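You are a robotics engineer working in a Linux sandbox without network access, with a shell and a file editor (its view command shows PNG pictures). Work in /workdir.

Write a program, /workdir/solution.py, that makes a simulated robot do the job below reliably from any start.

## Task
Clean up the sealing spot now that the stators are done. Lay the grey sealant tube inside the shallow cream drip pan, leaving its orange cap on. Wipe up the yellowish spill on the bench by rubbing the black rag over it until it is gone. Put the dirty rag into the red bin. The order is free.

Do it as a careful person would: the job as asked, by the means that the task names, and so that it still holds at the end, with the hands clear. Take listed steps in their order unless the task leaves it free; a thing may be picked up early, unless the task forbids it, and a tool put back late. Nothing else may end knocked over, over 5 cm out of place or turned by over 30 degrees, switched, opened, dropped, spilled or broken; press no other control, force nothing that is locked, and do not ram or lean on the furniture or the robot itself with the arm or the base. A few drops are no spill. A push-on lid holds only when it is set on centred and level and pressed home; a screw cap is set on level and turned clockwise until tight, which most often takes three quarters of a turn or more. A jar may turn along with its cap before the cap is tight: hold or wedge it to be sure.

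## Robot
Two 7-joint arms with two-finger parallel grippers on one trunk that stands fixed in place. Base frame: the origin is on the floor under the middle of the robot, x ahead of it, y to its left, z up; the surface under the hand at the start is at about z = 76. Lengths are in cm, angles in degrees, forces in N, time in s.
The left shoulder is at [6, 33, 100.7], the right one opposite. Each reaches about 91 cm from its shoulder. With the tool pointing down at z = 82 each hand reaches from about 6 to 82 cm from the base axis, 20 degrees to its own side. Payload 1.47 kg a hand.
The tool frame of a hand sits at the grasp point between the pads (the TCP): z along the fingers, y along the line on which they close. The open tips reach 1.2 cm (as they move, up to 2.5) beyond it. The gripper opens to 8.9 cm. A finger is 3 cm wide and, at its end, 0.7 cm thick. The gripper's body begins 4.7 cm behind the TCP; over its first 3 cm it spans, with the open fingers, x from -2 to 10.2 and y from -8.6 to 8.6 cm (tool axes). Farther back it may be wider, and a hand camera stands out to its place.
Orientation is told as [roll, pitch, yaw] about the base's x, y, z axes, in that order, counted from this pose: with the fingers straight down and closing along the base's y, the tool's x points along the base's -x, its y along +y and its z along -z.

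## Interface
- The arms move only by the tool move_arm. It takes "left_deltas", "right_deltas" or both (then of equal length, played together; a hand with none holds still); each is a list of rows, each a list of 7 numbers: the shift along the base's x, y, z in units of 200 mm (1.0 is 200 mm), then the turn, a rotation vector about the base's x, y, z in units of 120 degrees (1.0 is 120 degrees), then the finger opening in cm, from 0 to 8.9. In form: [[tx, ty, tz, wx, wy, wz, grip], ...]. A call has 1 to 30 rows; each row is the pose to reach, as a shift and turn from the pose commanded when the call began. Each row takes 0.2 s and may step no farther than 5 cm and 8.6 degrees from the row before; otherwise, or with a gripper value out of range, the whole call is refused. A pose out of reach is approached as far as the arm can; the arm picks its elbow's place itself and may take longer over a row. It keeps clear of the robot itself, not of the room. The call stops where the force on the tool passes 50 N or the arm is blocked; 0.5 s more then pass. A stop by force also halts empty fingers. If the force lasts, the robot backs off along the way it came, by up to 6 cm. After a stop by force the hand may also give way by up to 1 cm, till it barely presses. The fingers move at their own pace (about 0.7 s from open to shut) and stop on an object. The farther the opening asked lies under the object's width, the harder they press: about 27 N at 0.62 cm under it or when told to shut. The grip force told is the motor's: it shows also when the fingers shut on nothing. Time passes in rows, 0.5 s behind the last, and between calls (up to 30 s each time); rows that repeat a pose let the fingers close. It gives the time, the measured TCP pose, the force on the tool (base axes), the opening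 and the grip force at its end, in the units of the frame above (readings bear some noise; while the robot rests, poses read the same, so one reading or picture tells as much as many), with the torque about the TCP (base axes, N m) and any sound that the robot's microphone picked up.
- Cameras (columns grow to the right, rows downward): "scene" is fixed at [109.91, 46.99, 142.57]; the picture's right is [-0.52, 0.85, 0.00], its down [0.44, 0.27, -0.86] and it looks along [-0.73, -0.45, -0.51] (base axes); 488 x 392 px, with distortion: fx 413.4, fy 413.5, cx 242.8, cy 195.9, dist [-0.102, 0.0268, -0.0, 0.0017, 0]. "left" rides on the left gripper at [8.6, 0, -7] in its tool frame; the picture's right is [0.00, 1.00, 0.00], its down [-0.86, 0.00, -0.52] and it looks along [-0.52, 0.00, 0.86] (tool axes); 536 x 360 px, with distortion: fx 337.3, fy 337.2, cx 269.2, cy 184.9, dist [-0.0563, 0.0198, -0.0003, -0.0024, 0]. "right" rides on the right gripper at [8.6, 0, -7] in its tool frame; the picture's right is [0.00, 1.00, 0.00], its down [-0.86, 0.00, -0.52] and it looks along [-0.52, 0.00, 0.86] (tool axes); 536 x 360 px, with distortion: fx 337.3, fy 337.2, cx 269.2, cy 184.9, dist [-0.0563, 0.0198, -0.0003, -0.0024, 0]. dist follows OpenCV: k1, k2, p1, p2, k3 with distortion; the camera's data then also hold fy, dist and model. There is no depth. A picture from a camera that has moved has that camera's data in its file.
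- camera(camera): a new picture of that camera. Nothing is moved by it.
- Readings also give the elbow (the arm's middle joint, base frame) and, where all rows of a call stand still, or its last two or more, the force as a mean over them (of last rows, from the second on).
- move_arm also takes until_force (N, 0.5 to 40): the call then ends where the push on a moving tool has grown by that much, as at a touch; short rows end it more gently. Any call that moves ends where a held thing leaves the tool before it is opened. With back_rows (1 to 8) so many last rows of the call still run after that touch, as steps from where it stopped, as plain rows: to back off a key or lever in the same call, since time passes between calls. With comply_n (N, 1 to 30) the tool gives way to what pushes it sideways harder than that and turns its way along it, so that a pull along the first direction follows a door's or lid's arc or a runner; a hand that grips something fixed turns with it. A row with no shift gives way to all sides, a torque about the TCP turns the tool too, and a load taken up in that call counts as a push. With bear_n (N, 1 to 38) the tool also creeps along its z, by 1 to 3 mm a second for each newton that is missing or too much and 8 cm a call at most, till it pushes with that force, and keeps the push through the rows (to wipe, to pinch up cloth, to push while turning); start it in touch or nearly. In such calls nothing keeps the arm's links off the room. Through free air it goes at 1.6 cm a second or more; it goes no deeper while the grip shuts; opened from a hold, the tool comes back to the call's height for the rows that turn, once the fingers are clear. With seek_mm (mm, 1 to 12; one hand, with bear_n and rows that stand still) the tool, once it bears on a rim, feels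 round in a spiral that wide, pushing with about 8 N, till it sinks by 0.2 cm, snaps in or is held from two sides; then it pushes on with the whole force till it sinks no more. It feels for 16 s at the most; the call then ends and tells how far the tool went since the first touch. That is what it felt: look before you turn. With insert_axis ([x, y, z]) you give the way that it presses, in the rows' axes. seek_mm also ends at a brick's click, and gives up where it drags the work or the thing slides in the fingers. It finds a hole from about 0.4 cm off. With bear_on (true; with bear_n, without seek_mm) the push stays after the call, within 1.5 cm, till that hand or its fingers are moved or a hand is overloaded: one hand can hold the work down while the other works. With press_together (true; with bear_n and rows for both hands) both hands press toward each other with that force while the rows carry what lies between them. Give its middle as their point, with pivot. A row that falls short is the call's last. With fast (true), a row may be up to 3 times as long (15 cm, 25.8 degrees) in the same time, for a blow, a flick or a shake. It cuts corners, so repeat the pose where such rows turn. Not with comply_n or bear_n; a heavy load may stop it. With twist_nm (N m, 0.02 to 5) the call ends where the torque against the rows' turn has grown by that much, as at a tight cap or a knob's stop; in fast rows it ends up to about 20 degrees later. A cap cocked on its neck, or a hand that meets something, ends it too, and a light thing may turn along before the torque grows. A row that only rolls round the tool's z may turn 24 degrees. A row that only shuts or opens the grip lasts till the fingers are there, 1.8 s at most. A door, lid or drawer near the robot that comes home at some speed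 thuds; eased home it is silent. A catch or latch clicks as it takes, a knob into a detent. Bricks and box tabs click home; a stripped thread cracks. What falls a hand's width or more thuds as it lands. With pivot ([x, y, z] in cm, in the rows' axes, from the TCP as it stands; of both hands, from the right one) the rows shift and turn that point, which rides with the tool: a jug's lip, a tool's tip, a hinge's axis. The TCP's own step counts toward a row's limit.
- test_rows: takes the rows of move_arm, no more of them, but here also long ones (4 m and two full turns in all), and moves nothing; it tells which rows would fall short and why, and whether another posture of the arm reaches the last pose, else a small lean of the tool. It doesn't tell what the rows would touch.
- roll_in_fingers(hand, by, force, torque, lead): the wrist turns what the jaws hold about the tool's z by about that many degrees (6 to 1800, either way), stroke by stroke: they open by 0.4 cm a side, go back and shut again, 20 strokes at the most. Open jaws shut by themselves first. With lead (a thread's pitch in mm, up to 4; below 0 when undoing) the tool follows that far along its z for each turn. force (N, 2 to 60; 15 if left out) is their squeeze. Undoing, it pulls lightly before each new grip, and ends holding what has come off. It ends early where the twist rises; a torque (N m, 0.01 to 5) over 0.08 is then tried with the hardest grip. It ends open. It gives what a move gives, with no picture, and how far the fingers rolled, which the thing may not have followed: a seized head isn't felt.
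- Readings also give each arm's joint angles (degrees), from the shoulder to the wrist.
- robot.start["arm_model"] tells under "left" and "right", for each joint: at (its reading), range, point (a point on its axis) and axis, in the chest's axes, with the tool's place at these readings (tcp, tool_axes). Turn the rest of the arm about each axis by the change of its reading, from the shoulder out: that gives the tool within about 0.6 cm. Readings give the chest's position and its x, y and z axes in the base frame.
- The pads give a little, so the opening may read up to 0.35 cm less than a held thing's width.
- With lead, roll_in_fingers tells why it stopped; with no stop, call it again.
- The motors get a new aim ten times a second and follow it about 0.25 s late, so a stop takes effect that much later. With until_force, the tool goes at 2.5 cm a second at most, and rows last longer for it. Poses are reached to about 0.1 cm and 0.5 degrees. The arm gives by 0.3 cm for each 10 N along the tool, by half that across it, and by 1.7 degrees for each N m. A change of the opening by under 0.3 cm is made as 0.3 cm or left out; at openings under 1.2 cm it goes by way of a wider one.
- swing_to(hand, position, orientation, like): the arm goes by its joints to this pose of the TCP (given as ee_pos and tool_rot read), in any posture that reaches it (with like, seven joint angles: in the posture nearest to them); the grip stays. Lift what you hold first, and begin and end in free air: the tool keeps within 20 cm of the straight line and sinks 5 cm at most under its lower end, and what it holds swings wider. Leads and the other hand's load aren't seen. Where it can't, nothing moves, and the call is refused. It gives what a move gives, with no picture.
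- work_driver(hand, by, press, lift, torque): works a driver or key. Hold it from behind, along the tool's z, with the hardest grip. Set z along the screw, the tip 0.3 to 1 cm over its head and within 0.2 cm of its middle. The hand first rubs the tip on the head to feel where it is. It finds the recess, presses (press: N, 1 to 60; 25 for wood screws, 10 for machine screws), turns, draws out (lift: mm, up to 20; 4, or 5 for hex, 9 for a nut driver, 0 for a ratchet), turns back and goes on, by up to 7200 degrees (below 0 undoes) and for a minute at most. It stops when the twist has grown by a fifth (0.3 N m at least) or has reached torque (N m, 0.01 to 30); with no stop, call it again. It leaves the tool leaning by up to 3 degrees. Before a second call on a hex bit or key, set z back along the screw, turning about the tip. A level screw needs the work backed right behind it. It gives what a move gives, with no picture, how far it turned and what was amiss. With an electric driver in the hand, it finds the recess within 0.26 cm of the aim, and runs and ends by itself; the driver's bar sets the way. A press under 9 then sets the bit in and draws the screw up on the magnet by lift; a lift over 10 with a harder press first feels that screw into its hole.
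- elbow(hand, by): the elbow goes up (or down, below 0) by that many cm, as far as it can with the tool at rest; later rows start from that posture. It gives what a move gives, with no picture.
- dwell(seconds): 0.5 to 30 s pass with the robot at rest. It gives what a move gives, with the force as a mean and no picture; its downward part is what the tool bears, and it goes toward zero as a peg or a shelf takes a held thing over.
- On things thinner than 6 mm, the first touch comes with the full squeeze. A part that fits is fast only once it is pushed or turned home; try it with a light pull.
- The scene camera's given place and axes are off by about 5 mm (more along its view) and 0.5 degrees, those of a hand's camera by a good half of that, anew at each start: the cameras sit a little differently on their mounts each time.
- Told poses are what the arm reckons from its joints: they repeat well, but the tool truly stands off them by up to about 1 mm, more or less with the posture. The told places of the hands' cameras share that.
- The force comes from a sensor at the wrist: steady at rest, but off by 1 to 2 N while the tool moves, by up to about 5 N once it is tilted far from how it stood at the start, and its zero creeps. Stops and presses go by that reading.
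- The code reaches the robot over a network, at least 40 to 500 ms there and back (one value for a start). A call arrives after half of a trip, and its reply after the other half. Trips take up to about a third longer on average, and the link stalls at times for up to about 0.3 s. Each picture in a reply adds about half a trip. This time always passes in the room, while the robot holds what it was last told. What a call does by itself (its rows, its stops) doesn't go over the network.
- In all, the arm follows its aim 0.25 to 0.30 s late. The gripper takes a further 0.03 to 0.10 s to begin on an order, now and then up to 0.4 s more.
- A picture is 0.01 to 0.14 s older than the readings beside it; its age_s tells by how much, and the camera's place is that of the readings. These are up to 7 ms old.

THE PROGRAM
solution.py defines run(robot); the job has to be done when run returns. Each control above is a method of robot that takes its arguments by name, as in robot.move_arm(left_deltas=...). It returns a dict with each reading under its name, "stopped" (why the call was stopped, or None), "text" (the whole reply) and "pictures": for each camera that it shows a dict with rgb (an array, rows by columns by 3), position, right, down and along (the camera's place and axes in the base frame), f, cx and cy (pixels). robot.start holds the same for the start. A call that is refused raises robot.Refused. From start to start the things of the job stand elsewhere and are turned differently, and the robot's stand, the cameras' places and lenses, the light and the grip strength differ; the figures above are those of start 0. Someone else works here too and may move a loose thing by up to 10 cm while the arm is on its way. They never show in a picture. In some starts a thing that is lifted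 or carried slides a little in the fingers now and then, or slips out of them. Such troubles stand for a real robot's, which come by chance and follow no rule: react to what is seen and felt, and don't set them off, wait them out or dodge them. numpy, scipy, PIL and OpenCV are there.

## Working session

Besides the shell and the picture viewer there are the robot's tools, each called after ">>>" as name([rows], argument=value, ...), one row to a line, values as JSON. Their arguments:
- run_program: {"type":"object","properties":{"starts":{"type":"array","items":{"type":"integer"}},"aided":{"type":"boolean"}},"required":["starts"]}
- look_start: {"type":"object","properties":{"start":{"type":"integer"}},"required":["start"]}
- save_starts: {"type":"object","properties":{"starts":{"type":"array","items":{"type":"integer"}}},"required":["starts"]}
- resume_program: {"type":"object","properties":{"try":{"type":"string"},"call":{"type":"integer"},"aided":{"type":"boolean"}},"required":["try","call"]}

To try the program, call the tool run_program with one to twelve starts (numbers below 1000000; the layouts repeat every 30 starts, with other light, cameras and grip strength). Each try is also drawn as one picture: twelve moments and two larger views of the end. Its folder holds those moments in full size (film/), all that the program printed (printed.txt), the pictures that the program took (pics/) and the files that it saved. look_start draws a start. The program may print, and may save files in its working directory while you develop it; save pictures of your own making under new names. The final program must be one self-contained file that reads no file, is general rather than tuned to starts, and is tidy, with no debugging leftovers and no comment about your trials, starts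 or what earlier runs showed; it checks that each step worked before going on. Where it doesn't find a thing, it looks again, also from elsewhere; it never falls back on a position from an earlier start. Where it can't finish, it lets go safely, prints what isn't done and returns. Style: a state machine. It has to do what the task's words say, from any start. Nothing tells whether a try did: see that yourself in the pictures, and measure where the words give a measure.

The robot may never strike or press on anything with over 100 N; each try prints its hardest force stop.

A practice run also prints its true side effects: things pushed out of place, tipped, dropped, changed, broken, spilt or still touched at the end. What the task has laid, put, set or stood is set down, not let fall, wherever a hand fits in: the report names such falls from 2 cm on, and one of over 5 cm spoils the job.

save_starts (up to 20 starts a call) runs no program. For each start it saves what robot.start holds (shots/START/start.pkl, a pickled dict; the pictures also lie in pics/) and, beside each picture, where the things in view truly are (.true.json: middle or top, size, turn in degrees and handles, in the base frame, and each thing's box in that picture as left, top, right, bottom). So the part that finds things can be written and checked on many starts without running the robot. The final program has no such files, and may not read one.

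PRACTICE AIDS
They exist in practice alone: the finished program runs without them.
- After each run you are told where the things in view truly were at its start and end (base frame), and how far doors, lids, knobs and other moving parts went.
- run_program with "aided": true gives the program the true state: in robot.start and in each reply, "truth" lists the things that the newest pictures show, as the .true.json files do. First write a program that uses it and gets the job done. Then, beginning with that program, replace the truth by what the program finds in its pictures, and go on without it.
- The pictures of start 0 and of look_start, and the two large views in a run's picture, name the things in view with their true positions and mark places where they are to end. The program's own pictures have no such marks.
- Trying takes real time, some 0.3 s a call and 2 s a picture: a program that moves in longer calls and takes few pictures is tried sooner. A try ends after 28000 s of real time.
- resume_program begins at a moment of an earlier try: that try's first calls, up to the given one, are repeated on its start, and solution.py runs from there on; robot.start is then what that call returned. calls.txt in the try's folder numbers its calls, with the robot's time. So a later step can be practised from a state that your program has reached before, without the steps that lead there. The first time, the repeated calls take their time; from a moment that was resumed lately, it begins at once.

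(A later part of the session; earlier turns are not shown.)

View /workdir/view/s.png

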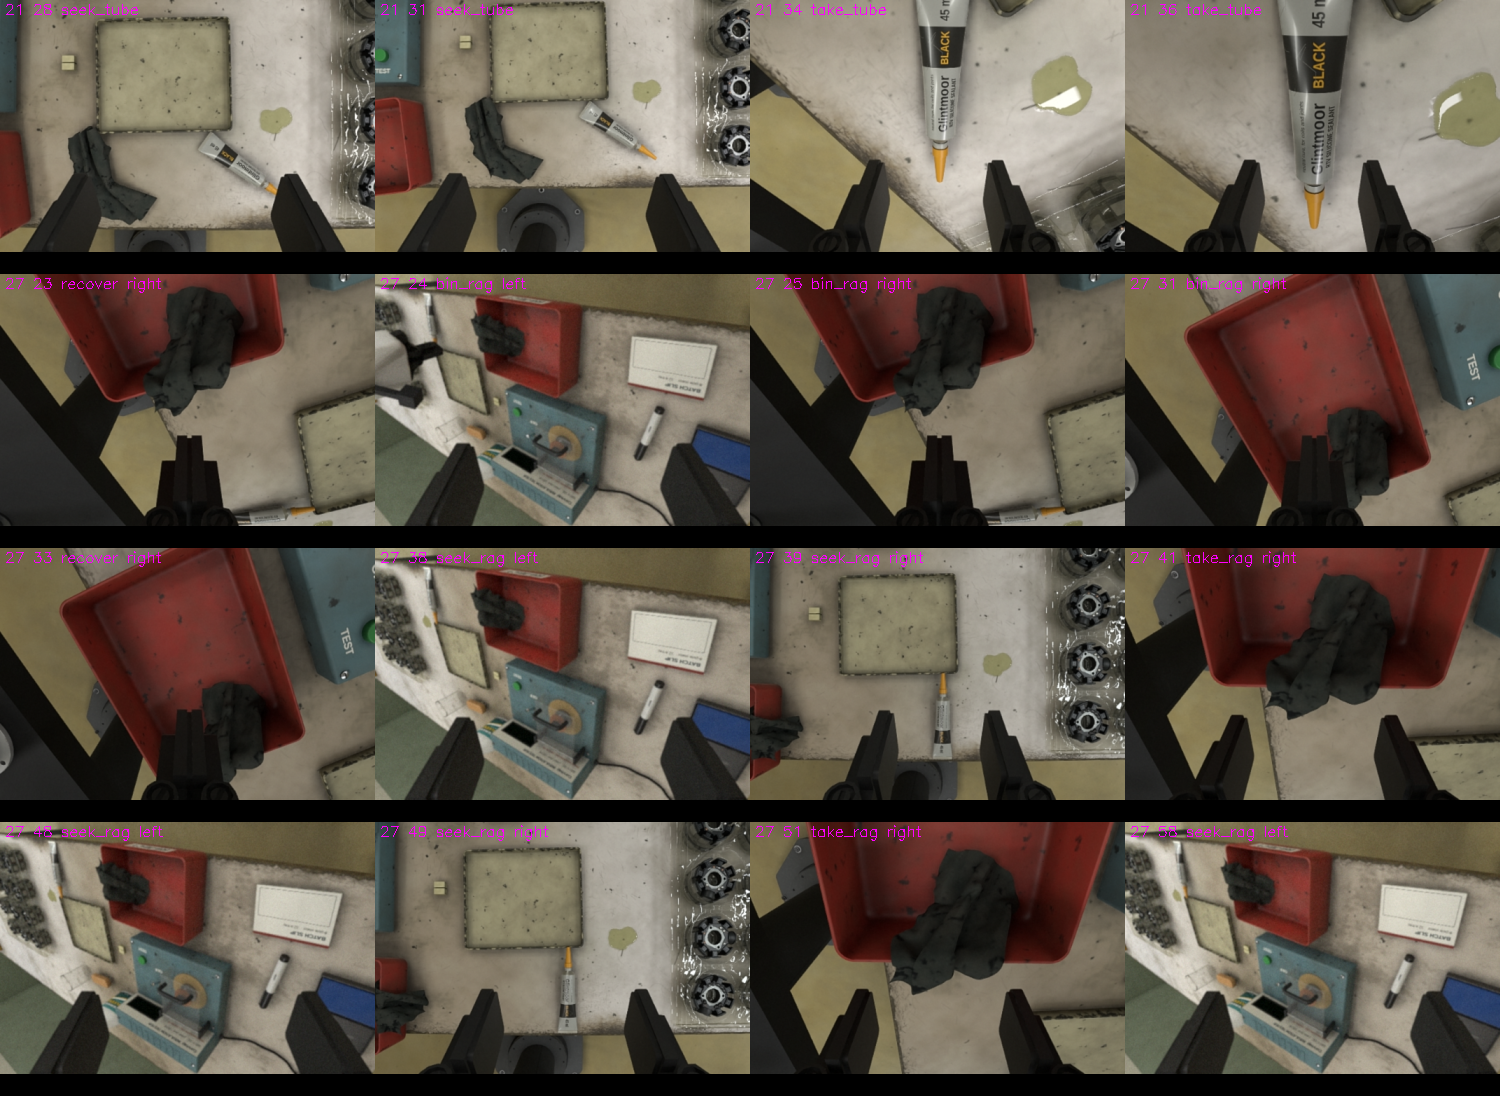

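```bash
cd /workdir; ls; cat build.sh; cat src/a_head.py src/b_vision.py
```

```text
build.sh
clean.py
geo.py
lib_explore.py
mkscen.py
montage.py
offline.py
pics
runs
sheet.py
shots
shots.py
solution.py
src
start0
stats.py
t1.py
t2.py
t3.py
t4.py
truth.py
tvis.py
view
vis.py
#!/bin/bash
cd /workdir
cat src/a_head.py src/b_vision.py src/c_robot.py src/d_job.py > clean.py
cp clean.py vis.py
if [ "$1" = final ]; then cp clean.py solution.py; else cat clean.py src/e_debug.py $2 > solution.py; fi
python3 -c "import ast;ast.parse(open('solution.py').read())" && python3 -m pyflakes clean.py 2>/dev/null; awk 'length>120{print FILENAME": "FNR" too long"}' clean.py; wc -l clean.py
"""Clean up the sealing spot.

The sealant tube is laid into the drip pan, the spill is rubbed away with the rag, and the rag is set down in
the red bin. Everything is found in the pictures, and each step is checked before the next one begins.

Lengths are in cm, angles in degrees and forces in N, all in the base frame.
"""
from collections import Counter
from dataclasses import dataclass
from enum import Enum, auto

import cv2
import numpy as np
from scipy.spatial.transform import Rotation

# ---------------------------------------------------------------------------------------------- the things

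BENCH_Z = 76.0
PAN_SIZE = np.array([23.5, 20.0])
PAN_HEIGHT = 1.6
PAN_FLOOR = 0.45
BIN_SIZE = np.array([22.0, 17.0])
BIN_FOOT = np.array([21.0, 16.0])
BIN_HEIGHT = 7.5
TUBE_LENGTH = 17.2
TUBE_TAIL_WIDTH = 3.8
TUBE_CAP_AT = 6.6           # places along the tube, from its middle toward the cap
TUBE_GRIP_AT = 1.5
TUBE_BAND_AT = -3.3
TUBE_WIDTHS = (2.1, 3.4)    # openings that the jaws may read while they hold it
RAG_THICKNESS = 0.15        # the least that they read with a fold of the rag between them

# ---------------------------------------------------------------------------------------------- the robot

SHOULDER = {"left": np.array([6.0, 33.0]), "right": np.array([6.0, -33.0])}
SIDE = {"left": 1.0, "right": -1.0}
OTHER = {"left": "right", "right": "left"}
FINGERS_DOWN = Rotation.from_matrix(np.diag([-1.0, 1.0, -1.0]))
CAMERA_IN_TOOL = np.array([8.6, 0.0, -7.0])
CAMERA_LEAN = 31.0          # with this lean a hand's camera looks straight down
OPEN = 8.9
TIP = 2.5                   # how far the shut fingers reach beyond the TCP
ROWS_PER_CALL = 30
WORK_POSTURE = [25.0, -15.0, 0.0, 120.0, -20.0, 50.0, 35.0]      # elbow up, every joint far from its ends
PARK_POSTURE = [60.0, -55.0, -40.0, 95.0, -30.0, 110.0, -160.0]

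# ---------------------------------------------------------------------------------------------- the method

UPRIGHT_REACH = 69.0        # from a shoulder, with the fingers straight down on the bench
EASY_REACH = 60.0           # the same at any height in use
LOOKOUTS = [(52.0, 12.0, 48.0), (50.0, -8.0, 40.0), (50.0, 32.0, 44.0), (64.0, 10.0, 40.0), (42.0, 10.0, 36.0)]
SWING_Z = BENCH_Z + 28.0
TRAVEL_Z = BENCH_Z + 16.0
TUBE_OPENINGS = (5.2, 4.2)  # the second one is for tight places
TUBE_SQUEEZE = 1.8
TUBE_GRIP_Z = BENCH_Z + 2.85
TUBE_LIFT = 4.0
TUBE_SLANT = 35.0           # to the pan's long side, which leaves the most room all round
RAG_OPENING = 6.5
RAG_CARRY_Z = BENCH_Z + 13.0
RIM_CARRY_Z = BENCH_Z + 20.0
BIN_RELEASE_Z = BENCH_Z + 4.2
RELEASE_OPENING = 4.5
WIPE_FORCE = 10.0
LANE = 1.1
OVERRUN = 2.0               # how far the strokes go beyond the spill
MAX_SETBACKS = 6            # for each part of the job
MAX_VISITS = 16             # for each state


class Trouble(Exception):
    """A step did not work out."""


# ---------------------------------------------------------------------------------------------- geometry

def unit(angle):
    return np.array([np.cos(np.radians(angle)), np.sin(np.radians(angle))])


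def bearing(vector):
    return float(np.degrees(np.arctan2(vector[1], vector[0])))


def fold(angle, around=0.0):
    """The direction of the same undirected line that lies within 90 degrees of `around`."""
    return (angle - around + 90.0) % 180.0 - 90.0 + around


def distance(a, b):
    return float(np.linalg.norm(np.subtract(a, b)))


def at(xy, z):
    return np.array([xy[0], xy[1], z], float)


def box(*ranges):
    """All the points that have one coordinate from each of the three ranges."""
    return np.stack(np.meshgrid(*ranges), axis=-1).reshape(-1, 3)


def attitude(facing, lean=0.0):
    """Tool turn with the camera's side toward `facing` and the fingers leaning that way by `lean`."""
    return Rotation.from_euler("xyz", [0.0, lean, facing + 180.0], degrees=True)


@dataclass
class Pose:
    """A tool pose. The turn is counted from the fingers straight down."""
    position: np.ndarray
    turn: Rotation

    def lifted(self, z):
        return Pose(at(self.position, z), self.turn)

    def points(self, in_tool):
        return self.position + (self.turn * FINGERS_DOWN).apply(in_tool)


@dataclass
class Place:
    """Where a thing lies: its middle and the direction of its long axis."""
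    xy: np.ndarray
    yaw: float

    def point(self, along, across=0.0):
        return self.xy + np.multiply.outer(along, unit(self.yaw)) + np.multiply.outer(across, unit(self.yaw + 90))

    def local(self, points):
        return (np.asarray(points) - self.xy) @ np.array([unit(self.yaw), unit(self.yaw + 90)]).T

    def outside(self, points, size):
        """How far the points lie outside a rectangle of this size at this place (below 0: inside)."""
        return (np.abs(self.local(points)) - np.asarray(size) / 2).max(axis=-1)

    def agrees(self, other, shift, turn):
        return distance(self.xy, other.xy) < shift and abs(fold(self.yaw - other.yaw)) < turn


@dataclass
class Patch(Place):
    """A flat, shapeless thing: its place, the points that it covers and how deep inside it each one lies."""
    points: np.ndarray
    depths: np.ndarray
    area: float


# ---------------------------------------------------------------------------------------------- pictures

def bench_white(rgb):
    """The colour of the bench, taken from the brighter of the greyish pixels."""
    pixels = cv2.resize(rgb, None, fx=0.25, fy=0.25, interpolation=cv2.INTER_AREA).reshape(-1, 3).astype(float)
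    low, high = pixels.min(axis=1), pixels.max(axis=1)
    greyish = (high < 250) & (low > 0.68 * high)
    if greyish.sum() < 200:
        greyish[:] = True
    pixels, low = pixels[greyish], low[greyish]
    return np.median(pixels[low >= np.percentile(low, 55)], axis=0)


class Colours:
    """Colour classes over the arrays light, warm and green, which are all relative to the bench."""

    def is_dark(self):
        return (self.light < 0.5) & (np.abs(self.warm + 0.05) < 0.35) & (self.green > -0.14)

    def is_red(self):
        return (self.green < -0.17) & (self.warm > 0.3)

    def is_orange(self):
        return (self.warm > 0.6) & (self.green > 0.06) & (self.light > 0.55)

    def is_greyish(self):
        return (self.light > 0.58) & (np.abs(self.warm - 0.03) < 0.24) & (np.abs(self.green) < 0.11)

    def creaminess(self):
        """0 on the bench under warm and cool light alike, about 1 in the pan and 2 on the spill."""
        return (self.green - 0.22 * self.warm) / 0.035


class View(Colours):
    """One picture with its camera. `clear` is False where the robot itself is in the way."""

    def __init__(self, picture, white, blockers=()):
        self.picture = picture
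        self.origin = np.array(picture["position"], float)
        self.axes = np.array([picture["right"], picture["down"], picture["along"]], float)
        rgb = cv2.GaussianBlur(picture["rgb"].astype(np.float32), (0, 0), 0.8)
        red, green, blue = np.moveaxis(np.log((rgb + 4) / (white + 4)).astype(np.float32), 2, 0)
        self.light = np.exp(np.maximum(np.maximum(red, green), blue))
        self.warm = red - blue
        self.green = green - (red + blue) / 2
        clear = np.ones(red.shape, np.uint8)
        for points in blockers:
            points = points[(points - self.origin) @ self.axes[2] > 2.0]
            if len(points) > 2:
                pixels = np.clip(self.project(points), -3000, 3000).astype(np.int32)
                cv2.fillConvexPoly(clear, cv2.convexHull(pixels), 0)
        self.clear = clear > 0

    def project(self, points):
        """The pixels (column, row) of base-frame points."""
        local = (np.asarray(points, float) - self.origin) @ self.axes.T
        depth = np.maximum(local[..., 2], 1e-3)
        x, y = local[..., 0] / depth, local[..., 1] / depth
        k1, k2, p1, p2, k3 = self.picture.get("dist", np.zeros(5))
        r2 = np.minimum(x * x + y * y, 1.5)
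        gain = 1 + k1 * r2 + k2 * r2 ** 2 + k3 * r2 ** 3
        u = x * gain + 2 * p1 * x * y + p2 * (r2 + 2 * x * x)
        v = y * gain + p1 * (r2 + 2 * y * y) + 2 * p2 * x * y
        focal = self.picture["f"], self.picture.get("fy", self.picture["f"])
        return np.stack([focal[0] * u + self.picture["cx"], focal[1] * v + self.picture["cy"]], axis=-1)

    def ground(self, column, row, z):
        """Roughly where a pixel's ray meets the level z."""
        ray = np.array([(column - self.picture["cx"]) / self.picture["f"],
                        (row - self.picture["cy"]) / self.picture["f"], 1.0]) @ self.axes
        return (self.origin + ray * (z - self.origin[2]) / min(ray[2], -0.1))[:2]

    def middle(self):
        return self.ground(self.picture["cx"], self.picture["cy"], BENCH_Z)


class Plan(Colours):
    """A square part of a view, redrawn from straight above on the level z. Columns run along x, rows along y."""

    def __init__(self, view, z, centre, half, cell):
        self.cell = cell
        steps = np.arange(-round(half / cell), round(half / cell) + 1) * cell
        self.xy = np.stack(np.meshgrid(centre[0] + steps, centre[1] + steps), axis=-1)
        pixels = view.project(np.dstack([self.xy, np.full(self.xy.shape[:2], z)]))
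        pixels = np.clip(pixels, -100, 5000).astype(np.float32)
        self.light, self.warm, self.green = (
            cv2.remap(layer, pixels, None, cv2.INTER_LINEAR, borderMode=cv2.BORDER_REPLICATE)
            for layer in (view.light, view.warm, view.green))
        self.clear = cv2.remap(view.clear.astype(np.uint8), pixels, None, cv2.INTER_NEAREST) > 0

    def disc(self, radius):
        size = 2 * max(1, round(radius / self.cell)) + 1
        return cv2.getStructuringElement(cv2.MORPH_ELLIPSE, (size, size))

    def grow(self, mask, radius):
        """The mask grown by the radius, or shrunk if that is below 0."""
        change = cv2.dilate if radius > 0 else cv2.erode
        return change(mask.astype(np.uint8), self.disc(abs(radius))) > 0

    def blobs(self, mask, least, most):
        """The connected parts of the mask whose area lies in the range."""
        count, labels, stats, _ = cv2.connectedComponentsWithStats(mask.astype(np.uint8))
        areas = stats[:, cv2.CC_STAT_AREA] * self.cell ** 2
        return [labels == k for k in range(1, count) if least <= areas[k] <= most]

    def ring(self, mask, inner, outer):
        away = cv2.distanceTransform((~mask).astype(np.uint8), cv2.DIST_L2, 5) * self.cell
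        return (away > inner) & (away <= outer)

    def patch(self, mask):
        points = self.xy[mask]
        _, vectors = np.linalg.eigh(np.cov(points.T))
        depths = cv2.distanceTransform(mask.astype(np.uint8), cv2.DIST_L2, 5)[mask] * self.cell
        return Patch(points.mean(axis=0), fold(bearing(vectors[:, 1])), points, depths, len(points) * self.cell ** 2)

    def sample(self, layer, points):
        """A layer's values at the points; NaN where the plan doesn't show them."""
        cells = np.round((points - self.xy[0, 0]) / self.cell).astype(int)
        kept = np.clip(cells, 0, len(self.xy) - 1)
        shown = (cells == kept).all(axis=-1) & self.clear[kept[..., 1], kept[..., 0]]
        return np.where(shown, layer[kept[..., 1], kept[..., 0]], np.nan)


def share(mask, within):
    """The part of `within` that the mask covers."""
    return np.count_nonzero(mask & within) / max(1, np.count_nonzero(within))


# ---------------------------------------------------------------------------------------------- finding things

def find_tube(view):
    """The tube, by its slim orange cap and the black band in line with it. Its yaw points toward the cap."""
    plan = Plan(view, BENCH_Z + 1.9, view.middle(), min(42.0, view.origin[2] - BENCH_Z + 6), 0.15)
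    best, best_contrast = None, 0.25
    for blob in plan.blobs(plan.is_orange() & plan.clear, 1.3, 9.0):
        cap = plan.patch(blob)
        length, width = np.ptp(cap.local(cap.points), axis=0)
        if not (2.2 < length < 6.5 and width < 2.4 and length > 1.8 * width):
            continue
        for yaw in np.add.outer([cap.yaw, cap.yaw + 180], np.arange(-16, 17, 2.0)).ravel():
            tube = Place(cap.xy - TUBE_CAP_AT * unit(yaw), yaw)
            contrast = band_contrast(plan, tube)
            if contrast > best_contrast:
                best, best_contrast = tube, contrast
    return best and aim_at_band(plan, best)


def band_contrast(plan, tube):
    """How much darker the band's place is than the barrel before it and the ground on either side."""
    def light(along, across, percentile=50):
        values = plan.sample(plan.light, tube.point(*np.meshgrid(along, across)))
        return np.nanpercentile(values, percentile) if np.isfinite(values).mean() > 0.4 else np.nan

    band_along = TUBE_BAND_AT + np.linspace(-1.1, 1.1, 7)
    band = light(band_along, np.linspace(-1.3, 1.3, 11), 40)
    barrel = light(np.linspace(-0.5, 3.0, 9), np.linspace(-0.9, 0.9, 7), 70)
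    beside = np.fmax(light(band_along, [2.3, 2.7]), light(band_along, [-2.3, -2.7]))
    contrast = 1 - band / np.minimum(barrel, 1.2 * beside)
    return contrast if np.isfinite(contrast) else 0.0


def shows_band(view, tube):
    """Whether the tube's band is where it should be, for close views that don't show the cap."""
    return band_contrast(Plan(view, BENCH_Z + 1.9, tube.xy, 10.0, 0.15), tube) > 0.33


def aim_at_band(plan, tube):
    """Turns the tube about its cap until its axis runs through the middle of the band."""
    near_band = Place(tube.point(TUBE_BAND_AT), tube.yaw).outside(plan.xy, (4.0, 4.4)) < 0
    level = np.percentile(plan.light[near_band & plan.clear], [10, 85]).mean()
    marked = near_band & plan.clear & ((plan.light < level) | (plan.warm > 0.5))
    marked = plan.grow(plan.grow(marked, 0.5), -0.5)
    if marked.sum() * plan.cell ** 2 < 3.0:
        return tube
    cap = tube.point(TUBE_CAP_AT)
    yaw = bearing(cap - plan.xy[marked].mean(axis=0))
    return Place(cap - TUBE_CAP_AT * unit(yaw), yaw)


def find_pan(view, near=None):
    """The pan, by a rectangle of dark rim round a cream floor. With `near`, a part of it in view is enough."""
    z = BENCH_Z + PAN_HEIGHT - 0.2
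    if near is None:
        rough, _ = match_pan(Plan(view, z, view.middle(), 45.0, 0.5), np.arange(0, 180, 4.0))
    else:
        rough, _ = match_pan(Plan(view, z, near.xy, 28.0, 0.5), near.yaw + np.arange(-24, 25, 4.0))
    plan = Plan(view, z, rough.xy, 18.0, 0.25)
    pan, ridge = match_pan(plan, rough.yaw + np.arange(-3, 4, 1.0))
    edge = pan.outside(plan.xy, PAN_SIZE)
    rim, floor = np.abs(edge + 0.25) < 0.3, (edge < -1) & plan.clear & (plan.light > 0.55)
    if share(plan.clear, rim) < (0.7 if near is None else 0.25) or not floor.any():
        return None
    if ridge[rim & plan.clear].mean() - ridge[floor].mean() < 0.45:
        return None
    if near is None and np.median(plan.creaminess()[floor]) < 0.45:
        return None
    return Place(pan.xy, fold(pan.yaw))


def match_pan(plan, yaws):
    """The place that fits the pan best, and the picture of thin dark lines that it was fitted to."""
    lines = cv2.morphologyEx(np.log(plan.light), cv2.MORPH_BLACKHAT, plan.disc(1.0))
    ridge = (np.clip(lines / 0.35, 0, 1) * plan.clear).astype(np.float32)
    cream = (np.clip(plan.creaminess(), -0.5, 1.2) * (plan.light > 0.55) * plan.clear).astype(np.float32)
    steps = np.arange(-round(18 / plan.cell), round(18 / plan.cell) + 1) * plan.cell
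    offsets = np.stack(np.meshgrid(steps, steps), axis=-1)
    best, best_score = None, -np.inf
    for yaw in yaws:
        edge = Place(np.zeros(2), yaw).outside(offsets, PAN_SIZE)
        rim, floor, around = (
            (weights / weights.sum()).astype(np.float32)
            for weights in (np.exp(-((edge + 0.25) / (1.2 * plan.cell)) ** 2), edge < -1, (edge > 0.8) & (edge < 2.5)))
        score = (cv2.filter2D(ridge, -1, rim - 0.7 * floor, borderType=cv2.BORDER_CONSTANT)
                 + 0.4 * cv2.filter2D(cream, -1, floor - around, borderType=cv2.BORDER_CONSTANT))
        if score.max() > best_score:
            best_score = score.max()
            best = Place(plan.xy[np.unravel_index(score.argmax(), score.shape)], yaw)
    return best, ridge


def find_rag(view, near=None):
    """The rag: a broad, evenly dark patch with the bench, the pan or the bin all round it."""
    plan = Plan(view, BENCH_Z + 1.2, view.middle(), 42.0, 0.25)
    dark = plan.grow(plan.grow(plan.is_dark() & plan.clear, -0.5), 0.5)
    ground = (plan.is_greyish() & (plan.light > 0.65)) | plan.is_red()
    best, best_score = None, 0.0
    for blob in plan.blobs(dark, 25.0, 380.0):
        patch, ring = plan.patch(blob), plan.ring(blob, 0.6, 2.0)
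        holes = 1 - share(blob, plan.grow(plan.grow(blob, 1.5), -1.5))
        framed = share(ground, ring & plan.clear)
        if patch.depths.max() < 1.8 or holes > 0.12 or framed < 0.55 or share(plan.clear, ring) < 0.5:
            continue
        if np.median(plan.creaminess()[blob]) < -0.3:
            continue
        score = framed * min(patch.area, 100.0) / (1 + (0 if near is None else distance(patch.xy, near) / 20))
        if score > best_score:
            best, best_score = patch, score
    return best


def dark_share(view, points, z):
    """The part of the visible points on the level z that is as dark as the rag."""
    plan = Plan(view, z, points.mean(axis=0), 16.0, 0.25)
    dark = plan.sample(plan.is_dark().astype(float), points)
    return float(np.nanmean(dark)) if np.isfinite(dark).any() else 0.0


def shows_cloth(view, pose):
    """Whether something as dark as the rag is round the tips of the shut fingers."""
    pixels = view.project(pose.points(box(np.linspace(2.0, 4.0, 5), np.linspace(-1.0, 1.0, 9), [TIP + 0.5])))
    columns, rows = np.round(pixels).astype(int).T
    return view.is_dark()[rows, columns].mean() > 0.35


def find_rag_at_bin(view, bin_place):
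    """The rag as seen through the bin's mouth, on the level of the rim, and whether it hangs over the rim."""
    plan = Plan(view, BENCH_Z + BIN_HEIGHT, bin_place.xy, 22.0, 0.2)
    edge = bin_place.outside(plan.xy, BIN_SIZE)
    dark = plan.grow(plan.grow(plan.is_dark() & plan.clear & (edge < 4.0), -0.4), 0.4)
    blobs = [blob for blob in plan.blobs(dark, 4.0, 500.0) if share(edge < -0.3, blob) > 0.1]
    if not blobs:
        return None, False
    rag = np.any(blobs, axis=0)
    overhang = rag & (edge > 0.8)
    on_bench = plan.ring(rag, 0.0, 0.5) & plan.is_greyish() & plan.clear & (edge > -1.0)
    return plan.patch(rag), np.count_nonzero(overhang | on_bench) * plan.cell ** 2 > 1.2


def find_bin(views, near=None):
    """The bin: the place at which its outline covers the red of all the views best."""
    evidence = [bin_evidence(view) for view in views]
    evidence = [item for item in evidence if item is not None]
    if not evidence:
        return None
    if near is None:
        guesses = [Place(centre, yaw) for _, _, centre in evidence for yaw in (0.0, 60.0, 120.0)]
    else:
        guesses = [near] + [Place(centre, near.yaw) for _, _, centre in evidence]

    def cover(place):
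        return sum(float(weights[bin_outline(view, place)].sum()) for view, weights, _ in evidence)

    best = max((climb(cover, guess) for guess in guesses), key=cover)
    all_red = sum(float(weights[weights > 0].sum()) for _, weights, _ in evidence)
    return Place(best.xy, fold(best.yaw, 90.0)) if cover(best) > 0.6 * all_red else None


def bin_evidence(view):
    """Half-size weights, above 0 on the bin's red and below 0 where something else is plain to see."""
    red = (view.is_red() & view.clear)[::2, ::2]
    count, labels, stats, centres = cv2.connectedComponentsWithStats(red.astype(np.uint8))
    if count < 2:
        return None
    areas = stats[1:, cv2.CC_STAT_AREA]
    centre = view.ground(*(2 * centres[1 + areas.argmax()]), BENCH_Z + BIN_HEIGHT / 2)
    pixel_area = (2 * distance(at(centre, BENCH_Z + BIN_HEIGHT), view.origin) / view.picture["f"]) ** 2
    if areas.max() * pixel_area < 30.0:
        return None
    red = np.isin(labels, 1 + np.flatnonzero(areas > 0.15 * areas.max()))
    other = (view.clear & ~view.is_dark() & ~view.is_red())[::2, ::2]
    return view, (red - 0.5 * other) * pixel_area, centre


def bin_outline(view, place):
    """The half-size mask that the bin would fill at this place."""
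    signs = np.array([[1, 1], [1, -1], [-1, -1], [-1, 1]])
    corners = []
    for size, z in ((BIN_SIZE, BENCH_Z + BIN_HEIGHT), (BIN_FOOT, BENCH_Z)):
        local = np.concatenate([signs * (size / 2 - cut) for cut in ([0.0, 1.0], [1.0, 0.0])])
        corners += [at(xy, z) for xy in place.point(local[:, 0], local[:, 1])]
    pixels = np.clip(view.project(corners) / 2, -2000, 2000)
    mask = np.zeros(view.clear[::2, ::2].shape, np.uint8)
    cv2.fillConvexPoly(mask, cv2.convexHull(np.round(pixels * 8).astype(np.int32)), 1, shift=3)
    return mask > 0


def climb(score, place):
    """Shifts and turns the place, in ever smaller steps, for as long as that raises the score."""
    best = score(place)
    for step in (3.0, 1.5, 0.7, 0.3, 0.15):
        for _ in range(12):
            moves = [Place(place.xy + step * unit(angle), place.yaw) for angle in (0, 90, 180, 270)]
            moves += [Place(place.xy, place.yaw + turn * step) for turn in (-5, 5)]
            scores = [score(move) for move in moves]
            if max(scores) <= best:
                break
            best, place = max(scores), moves[int(np.argmax(scores))]
    return place


def is_yellowish(plan, bench, least):
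    """Where the plan is yellower than the cells marked as `bench`."""
    green = cv2.GaussianBlur(plan.green, (0, 0), 0.15 / plan.cell) - np.median(plan.green[bench])
    warm = cv2.GaussianBlur(plan.warm, (0, 0), 0.15 / plan.cell) - np.median(plan.warm[bench])
    return (green > least) & (green - 0.22 * warm > 0.5 * least) & (warm > least) & (plan.light > 0.6) & plan.clear


def find_spill(view, pan):
    """The spill: the largest yellowish patch with bare bench round it, together with the drops beside it."""
    plan = Plan(view, BENCH_Z, view.middle(), min(42.0, view.origin[2] - BENCH_Z), 0.2)
    off_pan = pan.outside(plan.xy, PAN_SIZE) > 1.0 if pan else np.ones_like(plan.clear)
    bench = plan.is_greyish() & (plan.creaminess() < 0.7) & plan.clear & off_pan
    if not bench.any():
        return None
    yellowish = is_yellowish(plan, bench, 0.075) & off_pan & (plan.warm < 0.45) & (plan.creaminess() > 1.2)
    blobs = [blob for blob in plan.blobs(plan.grow(plan.grow(yellowish, 0.4), -0.4), 0.5, 150.0)
             if is_flat_on_bench(plan, blob, bench)]
    if not blobs:
        return None
    largest = max(blobs, key=np.count_nonzero)
    if largest.sum() * plan.cell ** 2 < 6.0:
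        return None
    nearby = plan.ring(largest, -1.0, 4.0)
    return plan.patch(np.any([blob for blob in blobs if (blob & nearby).any()], axis=0))


def is_flat_on_bench(plan, blob, bench):
    """Whether the blob has bench round it and no dark edge or groove, as a solid thing would have."""
    whole = plan.grow(blob, 0.4)
    shaded = plan.light < 0.62 * np.median(plan.light[blob])
    return share(bench, plan.ring(blob, 0.6, 2.0)) > 0.6 and share(shaded, whole) < 0.05


class SpillWatch:
    """Remembers the bench round the spill as it was, and tells from later views what is left on it."""
    HALF, CELL = 15.0, 0.15

    def __init__(self, view, spill, pan):
        self.centre = spill.xy
        plan = self.plan(view)
        cells = np.round((spill.points - plan.xy[0, 0]) / self.CELL).astype(int).clip(0, len(plan.xy) - 1)
        wet = np.zeros_like(plan.clear)
        wet[cells[:, 1], cells[:, 0]] = True
        self.wet = plan.grow(wet, 0.5)
        around = plan.ring(self.wet, 0.5, 3.0) & plan.clear
        bare = plan.clear & (plan.light > 0.62 * np.median(plan.light[around])) & ~is_yellowish(plan, around, 0.035)
        if pan:
            bare &= pan.outside(plan.xy, PAN_SIZE) > 1.5
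        self.bare = plan.grow(plan.grow(bare | plan.grow(self.wet, 0.6), 0.5), -0.5)
        self.zone = plan.grow(self.bare, -0.6) & plan.ring(self.wet, -1.0, 5.0)
        self.xy = plan.xy
        self.stroke = max((0, 30, -30, 60, -60, 90), key=lambda yaw: round(self.room(yaw), 2))

    def plan(self, view):
        return Plan(view, BENCH_Z, self.centre, self.HALF, self.CELL)

    def room(self, yaw):
        """The part of the ground swept by strokes in this direction that is bare bench."""
        return share(self.bare, Place(self.centre, yaw).outside(self.xy, (26.0, 13.0)) < 0)

    def inspect(self, views):
        """The part of the zone that the views show, and the points in it that are still yellowish."""
        seen, left = np.zeros_like(self.zone), np.zeros_like(self.zone)
        for view in views:
            plan = self.plan(view)
            lit = plan.grow(plan.grow(plan.clear & (plan.light > 0.6), 0.5), -1.1) & plan.clear & self.zone
            if share(lit, self.zone) > 0.1:
                seen |= lit
                for blob in plan.blobs(is_yellowish(plan, lit, 0.04) & lit, 0.2, np.inf):
                    left |= blob
        return min(share(seen, self.wet & self.zone), share(seen, self.zone) + 0.15), self.xy[left]
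```

```bash
cd /workdir; cat src/c_robot.py
```

```text
# ---------------------------------------------------------------------------------------------- the robot

def overlook(xy, height):
    """The pose in which a hand's camera looks straight down on xy from this height above the bench."""
    turn = attitude(0.0, CAMERA_LEAN)
    return Pose(at(xy, BENCH_Z + height) - (turn * FINGERS_DOWN).apply(CAMERA_IN_TOOL), turn)


def parking(hand):
    """The pose in which an idle hand waits at its own side and looks across the bench."""
    roll = Rotation.from_euler("x", -35.0 * SIDE[hand], degrees=True)
    return Pose(np.array([36.0, 62.0 * SIDE[hand], 110.0]), roll)


def above(hand, pose, z):
    """The pose raised to z or kept higher. Far out it is drawn in too, since the arm reaches less far up there."""
    climb, outward = max(0.0, z - pose.position[2]), pose.position[:2] - SHOULDER[hand]
    inward = np.clip(np.linalg.norm(outward) - EASY_REACH, 0.0, 0.45 * climb)
    return Pose(pose.position + at(-inward * unit(bearing(outward)), climb), pose.turn)


class Rig:
    """The robot's moves and cameras, with its latest readings."""

    def __init__(self, robot):
        self.robot = robot
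        self.reading = robot.start
        self.grip = {hand: OPEN for hand in SIDE}
        self.white = {name: bench_white(picture["rgb"]) for name, picture in robot.start["pictures"].items()}
        self.scene_error = np.zeros(2)

    def pose(self, hand):
        return Pose(np.array(self.reading[f"{hand}_ee_pos"], float),
                    Rotation.from_euler("xyz", self.reading[f"{hand}_tool_rot"], degrees=True))

    def height(self, hand):
        return self.pose(hand).position[2]

    def opening(self, hand):
        return self.reading[f"{hand}_opening"]

    def row(self, hand, pose, grip=None):
        here = self.pose(hand)
        shift = (pose.position - here.position) / 20.0
        turn = (pose.turn * here.turn.inv()).as_rotvec(degrees=True) / 120.0
        return [float(value) for value in (*shift, *turn, self.grip[hand] if grip is None else grip)]

    def steps(self, hand, poses, step):
        """The way through the poses, in steps that are short enough for rows."""
        last, way = self.pose(hand), []
        for pose in poses:
            shift, turn = pose.position - last.position, (pose.turn * last.turn.inv()).as_rotvec()
            count = int(np.ceil(max(np.linalg.norm(shift) / step, np.degrees(np.linalg.norm(turn)) / 7.5, 1)))
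            way += [Pose(last.position + shift * part, Rotation.from_rotvec(turn * part) * last.turn)
                    for part in np.arange(1, count + 1) / count]
            last = pose
        return way

    def play(self, hand, rows, **options):
        """One call of move_arm. Tells whether it ended at a touch; any other stop is trouble."""
        self.reading = self.robot.move_arm(**{f"{hand}_deltas": rows}, **options)
        self.grip[hand] = rows[-1][6]
        stopped = self.reading["stopped"]
        if stopped and not ("until_force" in options and "as much as was asked" in stopped):
            raise Trouble(stopped)
        return bool(stopped)

    def reaches(self, hand, *poses):
        reply = self.robot.test_rows(**{f"{hand}_deltas": [self.row(hand, pose) for pose in poses]})
        return "every row is in reach" in reply["text"]

    def confirm(self, hand, pose):
        here = self.pose(hand)
        if distance(here.position, pose.position) > 1.0 or (here.turn * pose.turn.inv()).magnitude() > 0.08:
            raise Trouble(f"the {hand} hand did not get to {np.round(pose.position)}")

    def move(self, hand, *poses, step=4.0, grip=None):
        way = self.steps(hand, poses, step)
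        for first in range(0, len(way), ROWS_PER_CALL):
            self.play(hand, [self.row(hand, pose, grip) for pose in way[first:first + ROWS_PER_CALL]])
        self.confirm(hand, poses[-1])

    def rise(self, hand, z, step=4.0):
        if self.height(hand) < z - 0.5:
            self.move(hand, above(hand, self.pose(hand), z), step=step)

    def route(self, hand, pose):
        """The poses that lead up, across and down to this one."""
        return [above(hand, self.pose(hand), TRAVEL_Z), above(hand, pose, TRAVEL_Z), pose]

    def travel(self, hand, pose, grip):
        """Takes an empty hand to the pose. The fingers change their opening only once they are clear."""
        self.rise(hand, TRAVEL_Z)
        self.move(hand, *self.route(hand, pose)[1:], grip=grip)

    def swing(self, hand, pose, posture):
        """Goes to the pose by the joints, to take up a known posture."""
        self.rise(hand, SWING_Z)
        self.reading = self.robot.swing_to(hand=hand, position=pose.position.tolist(), like=posture,
                                           orientation=pose.turn.as_euler("xyz", degrees=True).tolist())
        self.confirm(hand, pose)

    def touch(self, hand, z, force):
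        """Lowers the hand slowly until it feels the force or gets to z. Tells whether it felt it."""
        way = self.steps(hand, [self.pose(hand).lifted(z)], 0.5)
        for first in range(0, len(way), ROWS_PER_CALL):
            rows = [self.row(hand, pose) for pose in way[first:first + ROWS_PER_CALL]]
            if self.play(hand, rows, until_force=force):
                return True
        return False

    def withdraw(self, hand, length):
        here = self.pose(hand)
        self.move(hand, Pose(here.points([0.0, 0.0, -length]), here.turn), step=2.0)

    def set_grip(self, hand, opening, rows=1, **options):
        openings = np.linspace(self.grip[hand], opening, rows + 1)[1:]
        self.play(hand, [[0.0] * 6 + [float(value)] for value in openings], **options)

    def rub(self, hand, points, force):
        """Draws the tool through the points while it bears on the bench."""
        here = self.pose(hand)
        way = self.steps(hand, [Pose(at(xy, here.position[2]), here.turn) for xy in points], 2.5)
        for first in range(0, len(way), ROWS_PER_CALL):
            level = self.height(hand)
            rows = [self.row(hand, pose.lifted(level)) for pose in way[first:first + ROWS_PER_CALL]]
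            self.play(hand, rows, bear_n=force)

    def look(self, camera):
        picture = self.robot.camera(camera=camera)["pictures"][camera]
        if camera == "scene":
            picture = {**picture, "position": np.array(picture["position"]) - at(self.scene_error, 0.0)}
        blockers = [part for hand in SIDE for part in self.outline(hand, whole=hand != camera)]
        return View(picture, self.white[camera], blockers)

    def outline(self, hand, whole):
        """Convex sets of points that enclose the fingers and, if `whole`, the gripper and the forearm too."""
        pose, half = self.pose(hand), self.opening(hand) / 2
        tip = TIP + 0.2 - 1.3 * (2 * half / OPEN) ** 3
        section = ((-0.15, tip), (1.0, tip), (-0.15, -3.0), (3.2, -3.0))
        parts = [pose.points([[x, side * (half + y), z] for x in (-1.7, 1.7) for y, z in section]) for side in (1, -1)]
        if whole:
            elbow = np.array(self.reading[f"{hand}_elbow"]) + box(*[[-7.0, 7.0]] * 3)
            wrist = pose.points(box([-7.0, 7.0], [-7.0, 7.0], [-19.0, -32.0]))
            parts += [pose.points(box([-2.5, 2.5], [-half - 4.5, half + 4.5], [-2.0, -10.0])),
                      pose.points(box([0.0, 11.5], [-3.0, 3.0], [-4.5, -12.0])),
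                      pose.points(box([-4.5, 4.5], [-5.0, 5.0], [-6.0, -20.0])),
                      np.concatenate([wrist, elbow])]
        return parts
```

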